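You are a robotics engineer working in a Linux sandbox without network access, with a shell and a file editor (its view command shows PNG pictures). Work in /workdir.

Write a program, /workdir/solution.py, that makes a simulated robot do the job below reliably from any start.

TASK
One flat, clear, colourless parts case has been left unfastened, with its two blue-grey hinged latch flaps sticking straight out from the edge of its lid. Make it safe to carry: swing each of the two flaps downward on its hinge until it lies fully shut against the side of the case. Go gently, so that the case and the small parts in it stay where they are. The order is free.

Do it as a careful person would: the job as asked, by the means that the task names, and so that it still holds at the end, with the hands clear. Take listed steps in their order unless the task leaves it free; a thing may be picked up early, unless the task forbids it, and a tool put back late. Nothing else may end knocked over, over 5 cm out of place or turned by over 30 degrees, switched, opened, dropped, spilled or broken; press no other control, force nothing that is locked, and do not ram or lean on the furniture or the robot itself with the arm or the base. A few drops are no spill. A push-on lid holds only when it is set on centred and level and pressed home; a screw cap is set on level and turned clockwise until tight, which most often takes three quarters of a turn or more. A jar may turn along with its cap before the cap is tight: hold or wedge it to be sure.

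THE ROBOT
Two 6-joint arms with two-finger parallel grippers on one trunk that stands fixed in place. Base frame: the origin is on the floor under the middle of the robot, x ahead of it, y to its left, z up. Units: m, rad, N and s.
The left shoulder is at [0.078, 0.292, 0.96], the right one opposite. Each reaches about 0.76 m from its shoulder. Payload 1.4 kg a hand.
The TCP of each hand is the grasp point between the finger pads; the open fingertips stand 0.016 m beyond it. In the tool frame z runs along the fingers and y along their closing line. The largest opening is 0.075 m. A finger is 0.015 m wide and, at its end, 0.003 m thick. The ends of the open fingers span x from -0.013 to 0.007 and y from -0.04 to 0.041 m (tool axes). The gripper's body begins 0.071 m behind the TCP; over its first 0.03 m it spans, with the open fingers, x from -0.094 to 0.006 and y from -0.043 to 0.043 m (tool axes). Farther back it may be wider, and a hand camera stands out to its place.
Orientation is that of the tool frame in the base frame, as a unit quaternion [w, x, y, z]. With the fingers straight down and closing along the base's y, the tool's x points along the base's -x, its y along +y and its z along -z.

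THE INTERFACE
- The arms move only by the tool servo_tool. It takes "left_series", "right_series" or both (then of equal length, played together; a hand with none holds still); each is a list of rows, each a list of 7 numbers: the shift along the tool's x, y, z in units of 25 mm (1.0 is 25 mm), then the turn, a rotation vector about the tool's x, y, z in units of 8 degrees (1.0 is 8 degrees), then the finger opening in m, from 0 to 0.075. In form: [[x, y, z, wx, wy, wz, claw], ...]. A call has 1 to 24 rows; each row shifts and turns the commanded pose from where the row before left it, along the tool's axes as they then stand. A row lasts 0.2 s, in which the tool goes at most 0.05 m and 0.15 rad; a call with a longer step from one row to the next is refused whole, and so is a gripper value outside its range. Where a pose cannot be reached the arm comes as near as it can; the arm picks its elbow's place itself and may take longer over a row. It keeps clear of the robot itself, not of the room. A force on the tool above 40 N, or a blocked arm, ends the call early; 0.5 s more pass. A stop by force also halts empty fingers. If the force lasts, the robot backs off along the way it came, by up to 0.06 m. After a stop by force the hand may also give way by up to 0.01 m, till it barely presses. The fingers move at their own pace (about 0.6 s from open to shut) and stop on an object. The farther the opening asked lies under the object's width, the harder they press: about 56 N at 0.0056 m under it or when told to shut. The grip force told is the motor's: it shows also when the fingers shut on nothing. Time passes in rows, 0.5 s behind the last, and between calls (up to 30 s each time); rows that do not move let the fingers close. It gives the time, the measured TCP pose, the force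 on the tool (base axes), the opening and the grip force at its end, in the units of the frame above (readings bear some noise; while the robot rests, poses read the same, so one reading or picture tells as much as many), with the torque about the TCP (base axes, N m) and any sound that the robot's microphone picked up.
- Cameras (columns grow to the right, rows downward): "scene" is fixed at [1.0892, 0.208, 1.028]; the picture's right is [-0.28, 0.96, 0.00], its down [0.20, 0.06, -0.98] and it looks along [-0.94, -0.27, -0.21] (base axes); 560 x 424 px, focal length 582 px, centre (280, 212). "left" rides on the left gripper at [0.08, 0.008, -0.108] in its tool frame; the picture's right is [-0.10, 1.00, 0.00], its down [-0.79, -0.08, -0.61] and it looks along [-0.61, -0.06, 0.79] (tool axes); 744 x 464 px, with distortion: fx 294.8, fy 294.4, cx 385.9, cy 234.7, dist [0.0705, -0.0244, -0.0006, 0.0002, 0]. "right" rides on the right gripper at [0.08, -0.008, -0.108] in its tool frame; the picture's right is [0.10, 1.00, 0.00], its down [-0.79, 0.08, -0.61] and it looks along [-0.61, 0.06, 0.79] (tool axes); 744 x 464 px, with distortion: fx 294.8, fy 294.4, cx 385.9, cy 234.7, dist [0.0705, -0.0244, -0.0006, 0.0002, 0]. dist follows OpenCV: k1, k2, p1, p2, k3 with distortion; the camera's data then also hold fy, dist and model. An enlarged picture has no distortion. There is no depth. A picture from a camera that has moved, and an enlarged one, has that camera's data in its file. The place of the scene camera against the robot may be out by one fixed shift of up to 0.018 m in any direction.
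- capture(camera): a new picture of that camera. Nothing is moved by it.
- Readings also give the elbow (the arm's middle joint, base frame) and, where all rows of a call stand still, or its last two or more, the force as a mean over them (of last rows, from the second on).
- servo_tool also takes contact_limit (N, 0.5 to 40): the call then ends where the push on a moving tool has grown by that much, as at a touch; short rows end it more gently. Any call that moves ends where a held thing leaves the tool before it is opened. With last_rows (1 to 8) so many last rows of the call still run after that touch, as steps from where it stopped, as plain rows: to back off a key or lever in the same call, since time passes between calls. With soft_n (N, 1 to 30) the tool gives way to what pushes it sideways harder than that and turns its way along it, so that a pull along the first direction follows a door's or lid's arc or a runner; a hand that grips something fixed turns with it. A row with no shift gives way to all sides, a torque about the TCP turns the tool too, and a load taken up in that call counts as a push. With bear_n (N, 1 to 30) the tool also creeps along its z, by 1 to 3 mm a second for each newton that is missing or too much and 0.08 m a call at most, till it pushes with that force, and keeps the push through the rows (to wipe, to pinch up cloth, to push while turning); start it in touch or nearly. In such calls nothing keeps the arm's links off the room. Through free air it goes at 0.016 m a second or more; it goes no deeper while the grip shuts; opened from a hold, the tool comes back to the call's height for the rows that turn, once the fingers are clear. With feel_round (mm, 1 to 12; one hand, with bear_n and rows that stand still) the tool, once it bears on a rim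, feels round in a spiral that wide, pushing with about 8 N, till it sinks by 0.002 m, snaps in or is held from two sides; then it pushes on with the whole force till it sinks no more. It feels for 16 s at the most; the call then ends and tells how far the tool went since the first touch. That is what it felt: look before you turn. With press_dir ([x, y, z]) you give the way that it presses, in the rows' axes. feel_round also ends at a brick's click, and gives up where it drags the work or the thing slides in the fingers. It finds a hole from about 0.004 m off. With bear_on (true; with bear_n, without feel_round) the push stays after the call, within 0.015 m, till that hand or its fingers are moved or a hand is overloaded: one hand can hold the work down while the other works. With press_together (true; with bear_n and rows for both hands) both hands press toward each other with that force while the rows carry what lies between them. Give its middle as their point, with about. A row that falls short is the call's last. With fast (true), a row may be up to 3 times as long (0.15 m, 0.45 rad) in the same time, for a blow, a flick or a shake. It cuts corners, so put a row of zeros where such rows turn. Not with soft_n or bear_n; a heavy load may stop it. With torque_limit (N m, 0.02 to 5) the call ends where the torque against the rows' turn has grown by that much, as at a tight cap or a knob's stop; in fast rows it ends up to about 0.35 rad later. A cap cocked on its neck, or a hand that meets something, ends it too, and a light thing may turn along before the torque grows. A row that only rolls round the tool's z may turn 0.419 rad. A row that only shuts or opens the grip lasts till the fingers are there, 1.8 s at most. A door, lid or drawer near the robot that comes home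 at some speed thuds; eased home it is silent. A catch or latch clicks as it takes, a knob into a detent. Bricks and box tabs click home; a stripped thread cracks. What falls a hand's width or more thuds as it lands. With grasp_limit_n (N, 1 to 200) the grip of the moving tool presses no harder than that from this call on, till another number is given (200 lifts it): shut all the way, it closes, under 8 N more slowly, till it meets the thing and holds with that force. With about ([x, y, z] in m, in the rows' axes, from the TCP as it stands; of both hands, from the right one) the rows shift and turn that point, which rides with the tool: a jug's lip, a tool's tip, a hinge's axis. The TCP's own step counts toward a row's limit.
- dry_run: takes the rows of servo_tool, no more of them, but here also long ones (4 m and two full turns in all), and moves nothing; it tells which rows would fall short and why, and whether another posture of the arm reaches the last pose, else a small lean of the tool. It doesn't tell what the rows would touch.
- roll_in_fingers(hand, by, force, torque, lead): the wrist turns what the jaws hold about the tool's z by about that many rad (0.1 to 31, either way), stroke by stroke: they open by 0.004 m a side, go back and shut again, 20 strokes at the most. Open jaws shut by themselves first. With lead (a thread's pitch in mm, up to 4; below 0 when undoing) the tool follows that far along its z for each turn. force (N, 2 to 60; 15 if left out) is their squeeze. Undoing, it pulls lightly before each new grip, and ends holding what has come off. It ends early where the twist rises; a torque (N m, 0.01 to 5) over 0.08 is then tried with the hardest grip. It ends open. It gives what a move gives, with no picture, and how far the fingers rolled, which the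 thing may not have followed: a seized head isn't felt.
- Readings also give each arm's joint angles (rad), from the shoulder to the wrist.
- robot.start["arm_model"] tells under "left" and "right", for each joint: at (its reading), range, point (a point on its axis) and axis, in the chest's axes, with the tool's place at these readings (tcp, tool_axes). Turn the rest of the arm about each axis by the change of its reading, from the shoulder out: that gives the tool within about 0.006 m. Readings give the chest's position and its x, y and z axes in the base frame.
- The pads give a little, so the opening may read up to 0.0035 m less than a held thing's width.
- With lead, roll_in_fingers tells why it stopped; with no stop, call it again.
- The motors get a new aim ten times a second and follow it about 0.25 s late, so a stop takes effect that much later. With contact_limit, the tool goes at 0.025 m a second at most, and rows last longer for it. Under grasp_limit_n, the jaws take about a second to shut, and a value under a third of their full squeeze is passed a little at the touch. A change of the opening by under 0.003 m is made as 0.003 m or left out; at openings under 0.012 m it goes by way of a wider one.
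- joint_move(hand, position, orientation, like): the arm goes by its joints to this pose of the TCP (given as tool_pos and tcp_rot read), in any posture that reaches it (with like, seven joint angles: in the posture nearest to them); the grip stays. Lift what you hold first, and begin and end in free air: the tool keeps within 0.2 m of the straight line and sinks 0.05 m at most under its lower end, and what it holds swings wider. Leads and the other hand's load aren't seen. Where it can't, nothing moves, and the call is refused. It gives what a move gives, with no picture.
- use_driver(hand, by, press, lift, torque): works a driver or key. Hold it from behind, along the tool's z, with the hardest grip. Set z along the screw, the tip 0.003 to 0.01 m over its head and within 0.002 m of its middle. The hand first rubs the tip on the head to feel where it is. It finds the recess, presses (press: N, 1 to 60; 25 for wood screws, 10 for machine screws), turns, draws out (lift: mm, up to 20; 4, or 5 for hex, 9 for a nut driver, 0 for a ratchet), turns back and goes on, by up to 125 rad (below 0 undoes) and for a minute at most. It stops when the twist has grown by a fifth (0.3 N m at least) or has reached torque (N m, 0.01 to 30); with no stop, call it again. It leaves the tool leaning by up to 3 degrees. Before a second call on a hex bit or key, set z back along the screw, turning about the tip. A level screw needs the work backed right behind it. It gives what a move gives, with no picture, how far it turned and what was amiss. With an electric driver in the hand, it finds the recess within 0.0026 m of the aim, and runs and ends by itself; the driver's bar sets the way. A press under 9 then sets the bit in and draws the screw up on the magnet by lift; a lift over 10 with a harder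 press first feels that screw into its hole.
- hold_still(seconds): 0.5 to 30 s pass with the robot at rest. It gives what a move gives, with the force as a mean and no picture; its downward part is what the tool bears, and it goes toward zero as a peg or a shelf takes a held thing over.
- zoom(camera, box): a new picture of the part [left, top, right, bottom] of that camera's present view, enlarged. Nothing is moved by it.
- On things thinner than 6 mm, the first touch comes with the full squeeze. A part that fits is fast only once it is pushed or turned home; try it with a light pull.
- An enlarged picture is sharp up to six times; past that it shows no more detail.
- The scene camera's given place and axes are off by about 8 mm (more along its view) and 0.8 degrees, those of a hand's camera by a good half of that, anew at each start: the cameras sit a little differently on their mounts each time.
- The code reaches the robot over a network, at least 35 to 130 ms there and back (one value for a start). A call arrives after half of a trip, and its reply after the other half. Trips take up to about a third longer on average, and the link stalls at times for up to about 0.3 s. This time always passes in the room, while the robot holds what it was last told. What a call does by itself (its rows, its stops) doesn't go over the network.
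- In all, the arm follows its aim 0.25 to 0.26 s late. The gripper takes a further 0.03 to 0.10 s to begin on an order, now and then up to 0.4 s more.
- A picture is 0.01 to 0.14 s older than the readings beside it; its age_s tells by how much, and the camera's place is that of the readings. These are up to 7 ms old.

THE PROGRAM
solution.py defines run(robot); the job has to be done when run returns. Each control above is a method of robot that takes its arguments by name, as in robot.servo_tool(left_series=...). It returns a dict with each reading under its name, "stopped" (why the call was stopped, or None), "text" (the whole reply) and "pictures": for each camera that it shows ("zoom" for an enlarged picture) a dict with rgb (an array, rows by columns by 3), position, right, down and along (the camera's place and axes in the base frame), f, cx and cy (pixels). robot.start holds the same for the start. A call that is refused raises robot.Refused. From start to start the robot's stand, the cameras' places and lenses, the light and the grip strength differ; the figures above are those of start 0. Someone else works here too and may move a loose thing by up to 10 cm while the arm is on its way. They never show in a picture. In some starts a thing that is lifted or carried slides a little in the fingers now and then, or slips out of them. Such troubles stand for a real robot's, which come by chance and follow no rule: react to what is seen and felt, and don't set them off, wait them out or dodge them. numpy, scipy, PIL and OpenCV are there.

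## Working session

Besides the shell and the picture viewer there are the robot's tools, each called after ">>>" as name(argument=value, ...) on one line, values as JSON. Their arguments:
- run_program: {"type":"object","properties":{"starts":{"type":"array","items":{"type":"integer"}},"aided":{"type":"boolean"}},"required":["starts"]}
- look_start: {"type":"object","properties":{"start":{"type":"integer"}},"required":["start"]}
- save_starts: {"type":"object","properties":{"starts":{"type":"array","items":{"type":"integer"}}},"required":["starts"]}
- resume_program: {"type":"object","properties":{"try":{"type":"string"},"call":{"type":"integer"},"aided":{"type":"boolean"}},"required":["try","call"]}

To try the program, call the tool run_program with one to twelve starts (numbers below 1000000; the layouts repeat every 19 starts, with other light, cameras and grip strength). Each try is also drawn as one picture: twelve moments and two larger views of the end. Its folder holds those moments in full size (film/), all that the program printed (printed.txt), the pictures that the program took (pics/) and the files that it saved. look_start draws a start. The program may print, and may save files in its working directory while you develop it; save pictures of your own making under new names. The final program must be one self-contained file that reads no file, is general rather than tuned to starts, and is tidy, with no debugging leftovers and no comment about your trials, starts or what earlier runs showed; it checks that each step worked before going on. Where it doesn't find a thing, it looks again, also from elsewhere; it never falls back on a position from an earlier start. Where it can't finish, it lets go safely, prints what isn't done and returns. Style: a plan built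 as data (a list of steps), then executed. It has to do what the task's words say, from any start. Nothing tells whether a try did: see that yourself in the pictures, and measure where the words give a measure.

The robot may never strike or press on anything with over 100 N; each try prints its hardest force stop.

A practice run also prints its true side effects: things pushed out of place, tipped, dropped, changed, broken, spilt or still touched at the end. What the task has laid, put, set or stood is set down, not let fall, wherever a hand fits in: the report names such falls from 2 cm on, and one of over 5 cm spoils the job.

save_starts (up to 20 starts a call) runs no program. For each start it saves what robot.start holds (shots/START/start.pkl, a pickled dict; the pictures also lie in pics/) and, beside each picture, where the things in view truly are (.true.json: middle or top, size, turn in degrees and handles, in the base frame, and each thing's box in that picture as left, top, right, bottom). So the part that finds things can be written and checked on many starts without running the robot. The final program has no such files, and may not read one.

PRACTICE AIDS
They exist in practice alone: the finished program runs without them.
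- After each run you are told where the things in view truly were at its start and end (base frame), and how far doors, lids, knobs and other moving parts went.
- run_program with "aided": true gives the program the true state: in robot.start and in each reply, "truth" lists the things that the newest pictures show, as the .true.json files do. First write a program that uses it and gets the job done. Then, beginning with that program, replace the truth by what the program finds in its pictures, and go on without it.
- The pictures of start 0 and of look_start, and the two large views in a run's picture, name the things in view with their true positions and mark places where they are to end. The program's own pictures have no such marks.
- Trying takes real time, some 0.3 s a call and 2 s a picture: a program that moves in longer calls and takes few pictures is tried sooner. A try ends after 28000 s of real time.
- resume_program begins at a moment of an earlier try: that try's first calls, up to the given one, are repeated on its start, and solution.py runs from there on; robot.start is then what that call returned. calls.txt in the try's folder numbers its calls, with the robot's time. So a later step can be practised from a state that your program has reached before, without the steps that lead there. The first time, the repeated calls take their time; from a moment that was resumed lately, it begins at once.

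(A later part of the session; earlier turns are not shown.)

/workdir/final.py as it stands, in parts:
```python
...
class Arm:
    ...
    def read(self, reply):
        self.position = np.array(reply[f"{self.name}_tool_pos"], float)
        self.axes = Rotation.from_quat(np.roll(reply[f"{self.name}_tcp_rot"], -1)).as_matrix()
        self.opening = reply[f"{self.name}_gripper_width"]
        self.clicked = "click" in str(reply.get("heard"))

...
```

>>> run_program(starts=[200,201,202,203,204,205,206,207,208,209,210,211])

```text
start 200: the program ran to its end; ended at 67 s after 67 calls; force stops 0; side effects: none; picture: runs/013_start200/film.png
truly, at the start (base frame, m): upper clear parts case left latch middle [0.676, 0.03, 0.797], turned to 90.0 degrees (shut 0.0, open 90.0); upper clear parts case right latch middle [0.676, -0.131, 0.797], turned to 90.0 degrees (shut 0.0, open 90.0)
truly, at the end (base frame, m): upper clear parts case left latch middle [0.683, 0.03, 0.783], turned to 0.0 degrees (shut 0.0, open 90.0); upper clear parts case right latch middle [0.683, -0.131, 0.783], turned to 0.1 degrees (shut 0.0, open 90.0); brass pinion middle [0.723, -0.165, 0.757], turned -98.0 degrees; brass pinion middle [0.725, -0.133, 0.757], turned -71.0 degrees; brass pinion middle [0.749, -0.15, 0.757], turned -97.0 degrees; wheel hex middle [0.723, -0.065, 0.756], turned -80.0 degrees; wheel hex middle [0.725, 0.066, 0.756], turned -105.0 degrees; wheel hex middle [0.723, 0.034, 0.756], turned -113.0 degrees; wheel hex middle [0.725, -0.033, 0.756], turned -96.0 degrees; wheel hex middle [0.749, -0.05, 0.756], turned -98.0 degrees; wheel hex middle [0.749, 0.049, 0.756], turned -104.0 degrees; upper clear parts case lid middle [0.78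, -0.05, 0.794], turned to -0.0 degrees (shut 0.0, open 115.0)
truly, parts that move: upper clear parts case left latch turns from 0 (shut) to 90 (open) degrees: 90 at the start, 0 to 90 on the way, 0 at the end; upper clear parts case right latch turns from 0 (shut) to 90 (open) degrees: 90 at the start, 0.1 to 90 on the way, 0.1 at the end; upper clear parts case lid turns from 0 (shut) to 115 (open) degrees: -0 at the start, -0 to -0 on the way, -0 at the end; servo spline turns from -60 (shut) to 60 (open) degrees: -0 at the start, -0 to -0 on the way, -0 at the end
Both flaps are shut.

start 201: the program ran to its end; ended at 66 s after 68 calls; force stops 0; side effects: none; picture: runs/013_start201/film.png
truly, at the start (base frame, m): upper clear parts case left latch middle [0.676, 0.08, 0.797], turned to 90.0 degrees (shut 0.0, open 90.0); upper clear parts case right latch middle [0.676, -0.081, 0.797], turned to 90.0 degrees (shut 0.0, open 90.0); wheel hex middle [0.725, 0.116, 0.756], turned -105.0 degrees; wheel hex middle [0.723, 0.084, 0.756], turned -113.0 degrees; wheel hex middle [0.749, 0.099, 0.756], turned -104.0 degrees
truly, at the end (base frame, m): upper clear parts case left latch middle [0.683, 0.08, 0.783], turned to 0.0 degrees (shut 0.0, open 90.0); upper clear parts case right latch middle [0.683, -0.081, 0.783], turned to 0.1 degrees (shut 0.0, open 90.0); brass pinion middle [0.723, -0.115, 0.757], turned -98.0 degrees; wheel hex middle [0.725, 0.116, 0.756], turned -105.0 degrees; wheel hex middle [0.723, 0.084, 0.756], turned -113.0 degrees; brass pinion middle [0.725, -0.083, 0.757], turned -71.0 degrees; wheel hex middle [0.749, 0.099, 0.756], turned -104.0 degrees; brass pinion middle [0.749, -0.1, 0.757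], turned -97.0 degrees; wheel hex middle [0.723, -0.015, 0.756], turned -80.0 degrees; wheel hex middle [0.725, 0.017, 0.756], turned -96.0 degrees
truly, parts that move: upper clear parts case left latch turns from 0 (shut) to 90 (open) degrees: 90 at the start, 0 to 90 on the way, 0 at the end; upper clear parts case right latch turns from 0 (shut) to 90 (open) degrees: 90 at the start, 0.1 to 90 on the way, 0.1 at the end; upper clear parts case lid turns from 0 (shut) to 115 (open) degrees: -0 at the start, -0 to -0 on the way, -0 at the end; servo spline turns from -60 (shut) to 60 (open) degrees: -0 at the start, -0 to -0 on the way, -0 at the end
Both flaps are shut.

start 202: the program ran to its end; ended at 65 s after 69 calls; force stops 0; side effects: none; picture: runs/013_start202/film.png
truly, at the start (base frame, m): upper clear parts case left latch middle [0.626, 0.08, 0.797], turned to 90.0 degrees (shut 0.0, open 90.0); upper clear parts case right latch middle [0.626, -0.081, 0.797], turned to 90.0 degrees (shut 0.0, open 90.0); brass pinion middle [0.673, -0.115, 0.757], turned -98.0 degrees; brass pinion middle [0.675, -0.083, 0.757], turned -71.0 degrees; wheel hex middle [0.673, -0.015, 0.756], turned -80.0 degrees; brass pinion middle [0.699, -0.1, 0.757], turned -97.0 degrees
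truly, at the end (base frame, m): upper clear parts case left latch middle [0.633, 0.08, 0.783], turned to -0.0 degrees (shut 0.0, open 90.0); upper clear parts case right latch middle [0.633, -0.081, 0.783], turned to 0.1 degrees (shut 0.0, open 90.0); wheel hex middle [0.675, 0.116, 0.756], turned -105.0 degrees; brass pinion middle [0.673, -0.115, 0.757], turned -98.0 degrees; wheel hex middle [0.673, 0.084, 0.756], turned -113.0 degrees; brass pinion middle [0.675, -0.083, 0.757], turned -71.0 degrees; wheel hex middle [0.699, 0.099, 0.756], turned -104.0 degrees; brass pinion middle [0.699, -0.1, 0.757], turned -97.0 degrees; wheel hex middle [0.675, 0.017, 0.756], turned -96.0 degrees; wheel hex middle [0.673, -0.015, 0.756], turned -80.0 degrees; wheel hex middle [0.699, 0.0, 0.756], turned -98.0 degrees; upper clear parts case lid middle [0.73, 0.0, 0.794], turned to -0.0 degrees (shut 0.0, open 115.0); cream spur gear middle [0.772, 0.099, 0.757], turned -90.0 degrees; cream spur gear middle [0.772, -0.1, 0.757], turned -90.0 degrees; upper clear parts case middle [0.728, 0.0, 0.77], turned -90.0 degrees
truly, parts that move: upper clear parts case left latch turns from 0 (shut) to 90 (open) degrees: 90 at the start, -0 to 90 on the way, -0 at the end; upper clear parts case right latch turns from 0 (shut) to 90 (open) degrees: 90 at the start, 0.1 to 90 on the way, 0.1 at the end; upper clear parts case lid turns from 0 (shut) to 115 (open) degrees: -0 at the start, -0 to -0 on the way, -0 at the end; servo spline turns from -60 (shut) to 60 (open) degrees: -0 at the start, -0 to -0 on the way, -0 at the end; brake knob turns from -120 (shut) to 120 (open) degrees: -0 at the start, -0 to -0 on the way, -0 at the end
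Both flaps are shut.

start 203: the program ran to its end; ended at 69 s after 68 calls; force stops 0; side effects: none; picture: runs/013_start203/film.png
truly, at the start (base frame, m): upper clear parts case left latch middle [0.676, 0.03, 0.797], turned to 90.0 degrees (shut 0.0, open 90.0); upper clear parts case right latch middle [0.676, -0.131, 0.797], turned to 90.0 degrees (shut 0.0, open 90.0); brass pinion middle [0.723, -0.165, 0.757], turned -98.0 degrees; brass pinion middle [0.725, -0.133, 0.757], turned -71.0 degrees
truly, at the end (base frame, m): upper clear parts case left latch middle [0.683, 0.03, 0.783], turned to 0.0 degrees (shut 0.0, open 90.0); upper clear parts case right latch middle [0.683, -0.131, 0.783], turned to -0.0 degrees (shut 0.0, open 90.0); brass pinion middle [0.723, -0.165, 0.757], turned -98.0 degrees; brass pinion middle [0.725, -0.133, 0.757], turned -71.0 degrees; brass pinion middle [0.749, -0.15, 0.757], turned -97.0 degrees; wheel hex middle [0.723, -0.065, 0.756], turned -80.0 degrees; wheel hex middle [0.725, 0.066, 0.756], turned -105.0 degrees; wheel hex middle [0.723, 0.034, 0.756], turned -113.0 degrees; wheel hex middle [0.725, -0.033, 0.756], turned -96.0 degrees; wheel hex middle [0.749, -0.05, 0.756], turned -98.0 degrees; wheel hex middle [0.749, 0.049, 0.756], turned -104.0 degrees; upper clear parts case lid middle [0.78, -0.05, 0.794], turned to -0.0 degrees (shut 0.0, open 115.0)
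truly, parts that move: upper clear parts case left latch turns from 0 (shut) to 90 (open) degrees: 90 at the start, 0 to 90 on the way, 0 at the end; upper clear parts case right latch turns from 0 (shut) to 90 (open) degrees: 90 at the start, -0 to 90 on the way, -0 at the end; upper clear parts case lid turns from 0 (shut) to 115 (open) degrees: -0 at the start, -0 to -0 on the way, -0 at the end; servo spline turns from -60 (shut) to 60 (open) degrees: -0 at the start, -0 to -0 on the way, -0 at the end
Both flaps are shut.

start 204: the program ran to its end; ended at 70 s after 68 calls; force stops 0; side effects: none; picture: runs/013_start204/film.png
truly, at the start (base frame, m): upper clear parts case left latch middle [0.676, 0.08, 0.797], turned to 90.0 degrees (shut 0.0, open 90.0); upper clear parts case right latch middle [0.676, -0.081, 0.797], turned to 90.0 degrees (shut 0.0, open 90.0); brass pinion middle [0.723, -0.115, 0.757], turned -98.0 degrees; brass pinion middle [0.725, -0.083, 0.757], turned -71.0 degrees; wheel hex middle [0.723, -0.015, 0.756], turned -80.0 degrees; brass pinion middle [0.749, -0.1, 0.757], turned -97.0 degrees; wheel hex middle [0.725, 0.017, 0.756], turned -96.0 degrees; wheel hex middle [0.749, 0.0, 0.756], turned -98.0 degrees; wheel hex middle [0.723, 0.084, 0.756], turned -113.0 degrees; upper clear parts case lid middle [0.78, 0.0, 0.794], turned to -0.0 degrees (shut 0.0, open 115.0)
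truly, at the end (base frame, m): upper clear parts case left latch middle [0.683, 0.08, 0.783], turned to -0.0 degrees (shut 0.0, open 90.0); upper clear parts case right latch middle [0.683, -0.081, 0.783], turned to 0.1 degrees (shut 0.0, open 90.0); brass pinion middle [0.723, -0.115, 0.757], turned -98.0 degrees; wheel hex middle [0.725, 0.116, 0.756], turned -105.0 degrees; wheel hex middle [0.723, 0.084, 0.756], turned -113.0 degrees; brass pinion middle [0.725, -0.083, 0.757], turned -71.0 degrees; brass pinion middle [0.749, -0.1, 0.757], turned -97.0 degrees; wheel hex middle [0.749, 0.099, 0.756], turned -104.0 degrees; wheel hex middle [0.723, -0.015, 0.756], turned -80.0 degrees; wheel hex middle [0.725, 0.017, 0.756], turned -96.0 degrees
truly, parts that move: upper clear parts case left latch turns from 0 (shut) to 90 (open) degrees: 90 at the start, -0 to 90 on the way, -0 at the end; upper clear parts case right latch turns from 0 (shut) to 90 (open) degrees: 90 at the start, 0.1 to 90 on the way, 0.1 at the end; upper clear parts case lid turns from 0 (shut) to 115 (open) degrees: -0 at the start, -0 to -0 on the way, -0 at the end; servo spline turns from -60 (shut) to 60 (open) degrees: -0 at the start, -0 to -0 on the way, -0 at the end
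Both flaps are shut.

start 205: the program ran to its end; ended at 69 s after 69 calls; force stops 0; side effects: none; picture: runs/013_start205/film.png
truly, at the start (base frame, m): upper clear parts case left latch middle [0.676, 0.03, 0.797], turned to 90.0 degrees (shut 0.0, open 90.0); upper clear parts case right latch middle [0.676, -0.131, 0.797], turned to 90.0 degrees (shut 0.0, open 90.0); brass pinion middle [0.723, -0.165, 0.757], turned -98.0 degrees
truly, at the end (base frame, m): upper clear parts case left latch middle [0.683, 0.03, 0.783], turned to 0.0 degrees (shut 0.0, open 90.0); upper clear parts case right latch middle [0.683, -0.131, 0.783], turned to 0.1 degrees (shut 0.0, open 90.0); brass pinion middle [0.723, -0.165, 0.757], turned -98.0 degrees; brass pinion middle [0.725, -0.133, 0.757], turned -71.0 degrees; brass pinion middle [0.749, -0.15, 0.757], turned -97.0 degrees; wheel hex middle [0.725, 0.066, 0.756], turned -105.0 degrees; wheel hex middle [0.723, -0.065, 0.756], turned -80.0 degrees; wheel hex middle [0.723, 0.034, 0.756], turned -113.0 degrees; wheel hex middle [0.725, -0.033, 0.756], turned -96.0 degrees; wheel hex middle [0.749, 0.049, 0.756], turned -104.0 degrees; wheel hex middle [0.749, -0.05, 0.756], turned -98.0 degrees; upper clear parts case lid middle [0.78, -0.05, 0.794], turned to -0.0 degrees (shut 0.0, open 115.0)
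truly, parts that move: upper clear parts case left latch turns from 0 (shut) to 90 (open) degrees: 90 at the start, 0 to 90 on the way, 0 at the end; upper clear parts case right latch turns from 0 (shut) to 90 (open) degrees: 90 at the start, 0.1 to 90 on the way, 0.1 at the end; upper clear parts case lid turns from 0 (shut) to 115 (open) degrees: -0 at the start, -0 to -0 on the way, -0 at the end; servo spline turns from -60 (shut) to 60 (open) degrees: -0 at the start, -0 to -0 on the way, -0 at the end
Both flaps are shut.

start 206: the program ran to its end; ended at 66 s after 69 calls; force stops 0; side effects: none; picture: runs/013_start206/film.png
truly, at the start (base frame, m): upper clear parts case left latch middle [0.676, 0.08, 0.797], turned to 90.0 degrees (shut 0.0, open 90.0); upper clear parts case right latch middle [0.676, -0.081, 0.797], turned to 90.0 degrees (shut 0.0, open 90.0); wheel hex middle [0.725, 0.116, 0.756], turned -105.0 degrees; wheel hex middle [0.723, 0.084, 0.756], turned -113.0 degrees; wheel hex middle [0.725, 0.017, 0.756], turned -96.0 degrees; wheel hex middle [0.749, 0.099, 0.756], turned -104.0 degrees; wheel hex middle [0.723, -0.015, 0.756], turned -80.0 degrees
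truly, at the end (base frame, m): upper clear parts case left latch middle [0.683, 0.08, 0.783], turned to 0.0 degrees (shut 0.0, open 90.0); upper clear parts case right latch middle [0.683, -0.081, 0.783], turned to 0.1 degrees (shut 0.0, open 90.0); brass pinion middle [0.723, -0.115, 0.757], turned -98.0 degrees; wheel hex middle [0.725, 0.116, 0.756], turned -105.0 degrees; brass pinion middle [0.725, -0.083, 0.757], turned -71.0 degrees; wheel hex middle [0.723, 0.084, 0.756], turned -113.0 degrees; brass pinion middle [0.749, -0.1, 0.757], turned -97.0 degrees; wheel hex middle [0.749, 0.099, 0.756], turned -104.0 degrees; wheel hex middle [0.723, -0.015, 0.756], turned -80.0 degrees; wheel hex middle [0.725, 0.017, 0.756], turned -96.0 degrees
truly, parts that move: upper clear parts case left latch turns from 0 (shut) to 90 (open) degrees: 90 at the start, 0 to 90 on the way, 0 at the end; upper clear parts case right latch turns from 0 (shut) to 90 (open) degrees: 90 at the start, 0.1 to 90 on the way, 0.1 at the end; upper clear parts case lid turns from 0 (shut) to 115 (open) degrees: -0 at the start, -0 to -0 on the way, -0 at the end; servo spline turns from -60 (shut) to 60 (open) degrees: -0 at the start, -0 to -0 on the way, -0 at the end
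Both flaps are shut.

start 207: the program ran to its end; ended at 67 s after 68 calls; force stops 0; side effects: none; picture: runs/013_start207/film.png
truly, at the start (base frame, m): upper clear parts case left latch middle [0.676, 0.08, 0.797], turned to 90.0 degrees (shut 0.0, open 90.0); upper clear parts case right latch middle [0.676, -0.081, 0.797], turned to 90.0 degrees (shut 0.0, open 90.0); brass pinion middle [0.723, -0.115, 0.757], turned -98.0 degrees; brass pinion middle [0.725, -0.083, 0.757], turned -71.0 degrees; wheel hex middle [0.723, -0.015, 0.756], turned -80.0 degrees; brass pinion middle [0.749, -0.1, 0.757], turned -97.0 degrees; wheel hex middle [0.725, 0.017, 0.756], turned -96.0 degrees; wheel hex middle [0.749, 0.0, 0.756], turned -98.0 degrees
truly, at the end (base frame, m): upper clear parts case left latch middle [0.683, 0.08, 0.783], turned to 0.0 degrees (shut 0.0, open 90.0); upper clear parts case right latch middle [0.683, -0.081, 0.783], turned to 0.1 degrees (shut 0.0, open 90.0); brass pinion middle [0.723, -0.115, 0.757], turned -98.0 degrees; wheel hex middle [0.725, 0.116, 0.756], turned -105.0 degrees; wheel hex middle [0.723, 0.084, 0.756], turned -113.0 degrees; brass pinion middle [0.725, -0.083, 0.757], turned -71.0 degrees; brass pinion middle [0.749, -0.1, 0.757], turned -97.0 degrees; wheel hex middle [0.749, 0.099, 0.756], turned -104.0 degrees; wheel hex middle [0.723, -0.015, 0.756], turned -80.0 degrees; wheel hex middle [0.725, 0.017, 0.756], turned -96.0 degrees
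truly, parts that move: upper clear parts case left latch turns from 0 (shut) to 90 (open) degrees: 90 at the start, 0 to 90 on the way, 0 at the end; upper clear parts case right latch turns from 0 (shut) to 90 (open) degrees: 90 at the start, 0.1 to 90 on the way, 0.1 at the end; upper clear parts case lid turns from 0 (shut) to 115 (open) degrees: -0 at the start, -0 to -0 on the way, -0 at the end; servo spline turns from -60 (shut) to 60 (open) degrees: -0 at the start, -0 to -0 on the way, -0 at the end
Both flaps are shut.

start 208: the program ran to its end; ended at 70 s after 75 calls; force stops 0; side effects: none; picture: runs/013_start208/film.png
truly, at the start (base frame, m): upper clear parts case left latch middle [0.676, 0.08, 0.797], turned to 90.0 degrees (shut 0.0, open 90.0); upper clear parts case right latch middle [0.676, -0.081, 0.797], turned to 90.0 degrees (shut 0.0, open 90.0); brass pinion middle [0.723, -0.115, 0.757], turned -98.0 degrees; brass pinion middle [0.725, -0.083, 0.757], turned -71.0 degrees; wheel hex middle [0.723, -0.015, 0.756], turned -80.0 degrees; brass pinion middle [0.749, -0.1, 0.757], turned -97.0 degrees; wheel hex middle [0.725, 0.017, 0.756], turned -96.0 degrees; wheel hex middle [0.725, 0.116, 0.756], turned -105.0 degrees; wheel hex middle [0.723, 0.084, 0.756], turned -113.0 degrees; wheel hex middle [0.749, 0.0, 0.756], turned -98.0 degrees
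truly, at the end (base frame, m): upper clear parts case left latch middle [0.683, 0.08, 0.783], turned to 0.0 degrees (shut 0.0, open 90.0); upper clear parts case right latch middle [0.683, -0.081, 0.783], turned to 0.1 degrees (shut 0.0, open 90.0); brass pinion middle [0.723, -0.115, 0.757], turned -98.0 degrees; wheel hex middle [0.725, 0.116, 0.756], turned -105.0 degrees; brass pinion middle [0.725, -0.083, 0.757], turned -71.0 degrees; wheel hex middle [0.723, 0.084, 0.756], turned -113.0 degrees; brass pinion middle [0.749, -0.1, 0.757], turned -97.0 degrees; wheel hex middle [0.749, 0.099, 0.756], turned -104.0 degrees; wheel hex middle [0.723, -0.015, 0.756], turned -80.0 degrees; wheel hex middle [0.725, 0.017, 0.756], turned -96.0 degrees
truly, parts that move: upper clear parts case left latch turns from 0 (shut) to 90 (open) degrees: 90 at the start, 0 to 90 on the way, 0 at the end; upper clear parts case right latch turns from 0 (shut) to 90 (open) degrees: 90 at the start, 0.1 to 90 on the way, 0.1 at the end; upper clear parts case lid turns from 0 (shut) to 115 (open) degrees: -0 at the start, -0 to -0 on the way, -0 at the end
Both flaps are shut.

start 209: the program ran to its end; ended at 70 s after 68 calls; force stops 0; side effects: none; picture: runs/013_start209/film.png
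truly, at the start (base frame, m): upper clear parts case left latch middle [0.626, 0.13, 0.797], turned to 90.0 degrees (shut 0.0, open 90.0); upper clear parts case right latch middle [0.626, -0.03, 0.797], turned to 90.0 degrees (shut 0.0, open 90.0); wheel hex middle [0.675, 0.166, 0.756], turned -105.0 degrees; wheel hex middle [0.673, 0.134, 0.756], turned -113.0 degrees; wheel hex middle [0.675, 0.067, 0.756], turned -96.0 degrees; wheel hex middle [0.699, 0.149, 0.756], turned -104.0 degrees; wheel hex middle [0.673, 0.035, 0.756], turned -80.0 degrees; wheel hex middle [0.699, 0.05, 0.756], turned -98.0 degrees; brass pinion middle [0.673, -0.064, 0.757], turned -98.0 degrees; brass pinion middle [0.675, -0.032, 0.757], turned -71.0 degrees; upper clear parts case lid middle [0.73, 0.05, 0.794], turned to -0.0 degrees (shut 0.0, open 115.0); upper clear parts case middle [0.728, 0.05, 0.77], turned -90.0 degrees; brass pinion middle [0.699, -0.049, 0.757], turned -97.0 degrees
truly, at the end (base frame, m): upper clear parts case left latch middle [0.633, 0.13, 0.783], turned to 0.0 degrees (shut 0.0, open 90.0); upper clear parts case right latch middle [0.633, -0.03, 0.783], turned to 0.1 degrees (shut 0.0, open 90.0); wheel hex middle [0.675, 0.166, 0.756], turned -105.0 degrees; wheel hex middle [0.673, 0.134, 0.756], turned -113.0 degrees; wheel hex middle [0.699, 0.149, 0.756], turned -104.0 degrees; brass pinion middle [0.673, -0.064, 0.757], turned -98.0 degrees; wheel hex middle [0.675, 0.067, 0.756], turned -96.0 degrees; wheel hex middle [0.673, 0.035, 0.756], turned -80.0 degrees; brass pinion middle [0.675, -0.032, 0.757], turned -71.0 degrees; brass pinion middle [0.699, -0.049, 0.757], turned -97.0 degrees; wheel hex middle [0.699, 0.05, 0.756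], turned -98.0 degrees; upper clear parts case lid middle [0.73, 0.05, 0.794], turned to -0.0 degrees (shut 0.0, open 115.0); upper clear parts case middle [0.728, 0.05, 0.77], turned -90.0 degrees; cream spur gear middle [0.772, 0.149, 0.757], turned -90.0 degrees; rod end middle [0.767, 0.067, 0.755], turned -94.0 degrees
truly, parts that move: upper clear parts case left latch turns from 0 (shut) to 90 (open) degrees: 90 at the start, 0 to 90 on the way, 0 at the end; upper clear parts case right latch turns from 0 (shut) to 90 (open) degrees: 90 at the start, 0.1 to 90 on the way, 0.1 at the end; upper clear parts case lid turns from 0 (shut) to 115 (open) degrees: -0 at the start, -0 to -0 on the way, -0 at the end; servo spline turns from -60 (shut) to 60 (open) degrees: -0 at the start, -0 to -0 on the way, -0 at the end
Both flaps are shut.

start 210: the program ran to its end; ended at 69 s after 70 calls; force stops 0; side effects: none; picture: runs/013_start210/film.png
truly, at the start (base frame, m): upper clear parts case left latch middle [0.626, 0.08, 0.797], turned to 90.0 degrees (shut 0.0, open 90.0); upper clear parts case right latch middle [0.626, -0.081, 0.797], turned to 90.0 degrees (shut 0.0, open 90.0); brass pinion middle [0.673, -0.115, 0.757], turned -98.0 degrees; brass pinion middle [0.675, -0.083, 0.757], turned -71.0 degrees; brass pinion middle [0.699, -0.1, 0.757], turned -97.0 degrees; wheel hex middle [0.673, -0.015, 0.756], turned -80.0 degrees; wheel hex middle [0.675, 0.017, 0.756], turned -96.0 degrees; wheel hex middle [0.699, 0.0, 0.756], turned -98.0 degrees; upper clear parts case lid middle [0.73, 0.0, 0.794], turned to -0.0 degrees (shut 0.0, open 115.0); upper clear parts case middle [0.728, 0.0, 0.77], turned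 -90.0 degrees; cream spur gear middle [0.772, -0.1, 0.757], turned -90.0 degrees; wheel hex middle [0.675, 0.116, 0.756], turned -105.0 degrees
truly, at the end (base frame, m): upper clear parts case left latch middle [0.633, 0.08, 0.783], turned to 0.0 degrees (shut 0.0, open 90.0); upper clear parts case right latch middle [0.633, -0.081, 0.783], turned to 0.0 degrees (shut 0.0, open 90.0); brass pinion middle [0.673, -0.115, 0.757], turned -98.0 degrees; wheel hex middle [0.675, 0.116, 0.756], turned -105.0 degrees; brass pinion middle [0.675, -0.083, 0.757], turned -71.0 degrees; wheel hex middle [0.673, 0.084, 0.756], turned -113.0 degrees; brass pinion middle [0.699, -0.1, 0.757], turned -97.0 degrees; wheel hex middle [0.699, 0.099, 0.756], turned -104.0 degrees; wheel hex middle [0.673, -0.015, 0.756], turned -80.0 degrees; wheel hex middle [0.675, 0.017, 0.756], turned -96.0 degrees; wheel hex middle [0.699, 0.0, 0.756], turned -98.0 degrees; upper clear parts case lid middle [0.73, 0.0, 0.794], turned to -0.0 degrees (shut 0.0, open 115.0); cream spur gear middle [0.772, -0.1, 0.757], turned -90.0 degrees; cream spur gear middle [0.772, 0.099, 0.757], turned -90.0 degrees; upper clear parts case middle [0.728, 0.0, 0.77], turned -90.0 degrees
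truly, parts that move: upper clear parts case left latch turns from 0 (shut) to 90 (open) degrees: 90 at the start, 0 to 90 on the way, 0 at the end; upper clear parts case right latch turns from 0 (shut) to 90 (open) degrees: 90 at the start, 0 to 90 on the way, 0 at the end; upper clear parts case lid turns from 0 (shut) to 115 (open) degrees: -0 at the start, -0 to -0 on the way, -0 at the end; servo spline turns from -60 (shut) to 60 (open) degrees: -0 at the start, -0 to -0 on the way, -0 at the end
Both flaps are shut.

start 211: the program ran to its end; ended at 71 s after 69 calls; force stops 0; side effects: none; picture: runs/013_start211/film.png
truly, at the start (base frame, m): upper clear parts case left latch middle [0.676, 0.03, 0.797], turned to 90.0 degrees (shut 0.0, open 90.0); upper clear parts case right latch middle [0.676, -0.131, 0.797], turned to 90.0 degrees (shut 0.0, open 90.0)
truly, at the end (base frame, m): upper clear parts case left latch middle [0.683, 0.03, 0.783], turned to 0.0 degrees (shut 0.0, open 90.0); upper clear parts case right latch middle [0.683, -0.131, 0.783], turned to -0.0 degrees (shut 0.0, open 90.0); brass pinion middle [0.723, -0.165, 0.757], turned -98.0 degrees; brass pinion middle [0.725, -0.133, 0.757], turned -71.0 degrees; brass pinion middle [0.749, -0.15, 0.757], turned -97.0 degrees; wheel hex middle [0.723, -0.065, 0.756], turned -80.0 degrees; wheel hex middle [0.725, 0.066, 0.756], turned -105.0 degrees; wheel hex middle [0.723, 0.034, 0.756], turned -113.0 degrees; wheel hex middle [0.725, -0.033, 0.756], turned -96.0 degrees; wheel hex middle [0.749, 0.049, 0.756], turned -104.0 degrees; wheel hex middle [0.749, -0.05, 0.756], turned -98.0 degrees; upper clear parts case lid middle [0.78, -0.05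, 0.794], turned to -0.0 degrees (shut 0.0, open 115.0)
truly, parts that move: upper clear parts case left latch turns from 0 (shut) to 90 (open) degrees: 90 at the start, 0 to 90 on the way, 0 at the end; upper clear parts case right latch turns from 0 (shut) to 90 (open) degrees: 90 at the start, -0 to 90 on the way, -0 at the end; upper clear parts case lid turns from 0 (shut) to 115 (open) degrees: -0 at the start, -0 to -0 on the way, -0 at the end; servo spline turns from -60 (shut) to 60 (open) degrees: -0 at the start, -0 to -0 on the way, -0 at the end
Both flaps are shut.
```

View /workdir/runs/013_start208/film.png

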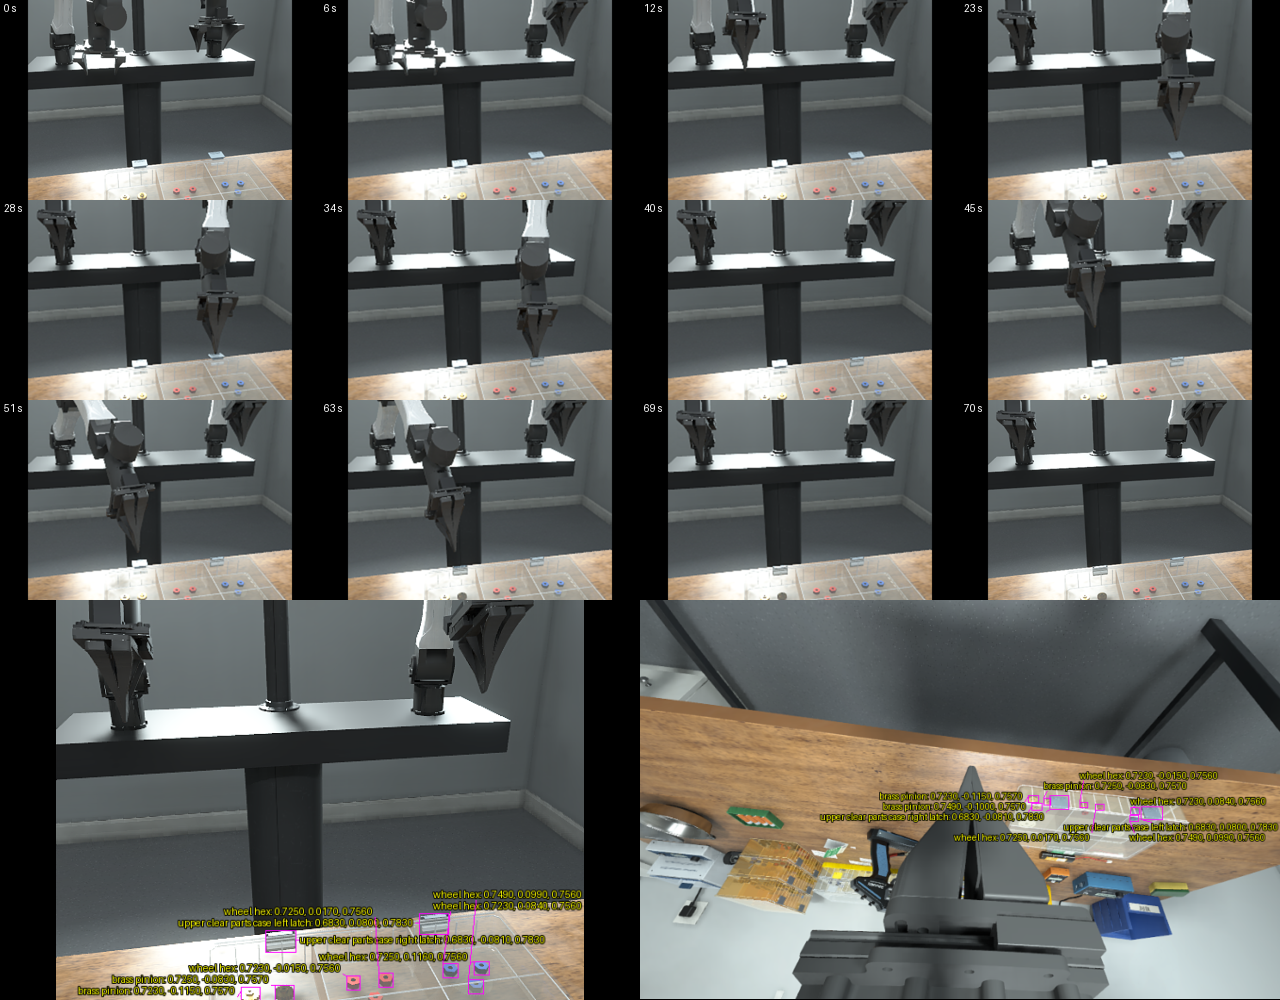

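```bash
cd /workdir && python - <<'E'
import ast,re,collections
src=open('solution.py').read()
t=ast.parse(src)
defs=set()
for n in t.body:
    if isinstance(n,ast.Assign):
        for tg in n.targets:
            for x in ast.walk(tg):
                if isinstance(x,ast.Name): defs.add(x.id)
    elif isinstance(n,(ast.FunctionDef,ast.ClassDef)):
        defs.add(n.name)
        if isinstance(n,ast.ClassDef):
            for m in n.body:
                if isinstance(m,ast.FunctionDef): defs.add(m.name)
    elif isinstance(n,(ast.Import,ast.ImportFrom)):
        for a in n.names: defs.add(a.asname or a.name)
print([d for d in defs if len(re.findall(r'\b'+d+r'\b',src))<2])
print(re.findall(r'open\(|truth|pickle|imwrite|sys\.',src))
E
sed -n 298,324p solution.py; cmp final.py solution.py && echo same; cat runs/013_start208/calls.txt | cut -c1-150 | head -40
```

```text
['run']
['open(']
class Edges:
    """Where the picture shows a flap's outline, or with no flap the white lines, within reach (mm) of a pose."""

    def __init__(self, picture, case, flap, reach):
        points, normals = line_samples(picture, case) if flap is None else outline_samples(picture, case, flap)
        placed = case.place(points, flap)
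        pixels = picture.pixels(placed)
        per_mm = 0.001 * picture.f / np.maximum((placed - picture.eye) @ picture.axes[2], 0.05)[:, None]
        steps = np.linspace(-1, 1, 41)
        offsets = steps * np.maximum(reach * per_mm, 2)
        image = picture.white if flap is None else picture.blue
        width = np.maximum(1.1 * per_mm, 2) if flap is None else np.maximum(0.3 * per_mm, 1)

        def at(shift):
            spots = pixels[:, None] + (offsets + shift * width)[..., None] * normals[:, None]
            tangents = normals[:, None, ::-1] * [1, -1]
            return np.mean([map_coordinates(image, np.moveaxis((spots + s * tangents)[..., ::-1], -1, 0),
                                            order=1, mode="nearest") for s in (-1.5, 0, 1.5)], axis=0)

        before, after = at(-1), at(1)
        if flap is None:
            response = (at(-0.3) + at(0) + at(0.3)) / 3 - 0.25 * (before + after) - 0.5 * np.maximum(before, after)
        else:
            response = 0.5 * (np.minimum(before, at(-2)) + before) - after
        rows, best = np.arange(len(points)), np.argmax(response * (1 - 0.3 * steps ** 2), axis=1)
        seen = picture.holds(pixels)
        good = seen & (response[rows, best] > 0.03) & (best > 0) & (best < len(steps) - 1)
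same
1 2.4 s servo_tool
2 2.5 s zoom
3 3.5 s servo_tool
4 3.6 s zoom
5 5.6 s servo_tool
6 8.0 s servo_tool
7 8.1 s zoom
8 9.1 s servo_tool
9 9.2 s zoom
10 11.6 s servo_tool
11 11.7 s capture
12 12.8 s dry_run
13 14.6 s servo_tool
14 17.4 s servo_tool
15 17.5 s capture
16 18.5 s dry_run
17 19.5 s servo_tool
18 19.6 s capture
19 20.4 s dry_run
20 21.4 s servo_tool
21 21.5 s capture
22 22.8 s servo_tool
23 23.6 s servo_tool
24 24.4 s servo_tool
25 25.2 s servo_tool
26 26.0 s servo_tool
27 26.8 s servo_tool
28 27.6 s servo_tool
29 28.4 s servo_tool
30 29.1 s servo_tool
31 29.9 s servo_tool
32 30.7 s servo_tool
33 31.5 s servo_tool
34 32.3 s servo_tool
35 33.1 s servo_tool
36 33.9 s servo_tool
37 35.1 s servo_tool
38 35.2 s dry_run
39 36.4 s servo_tool
40 36.5 s capture
```

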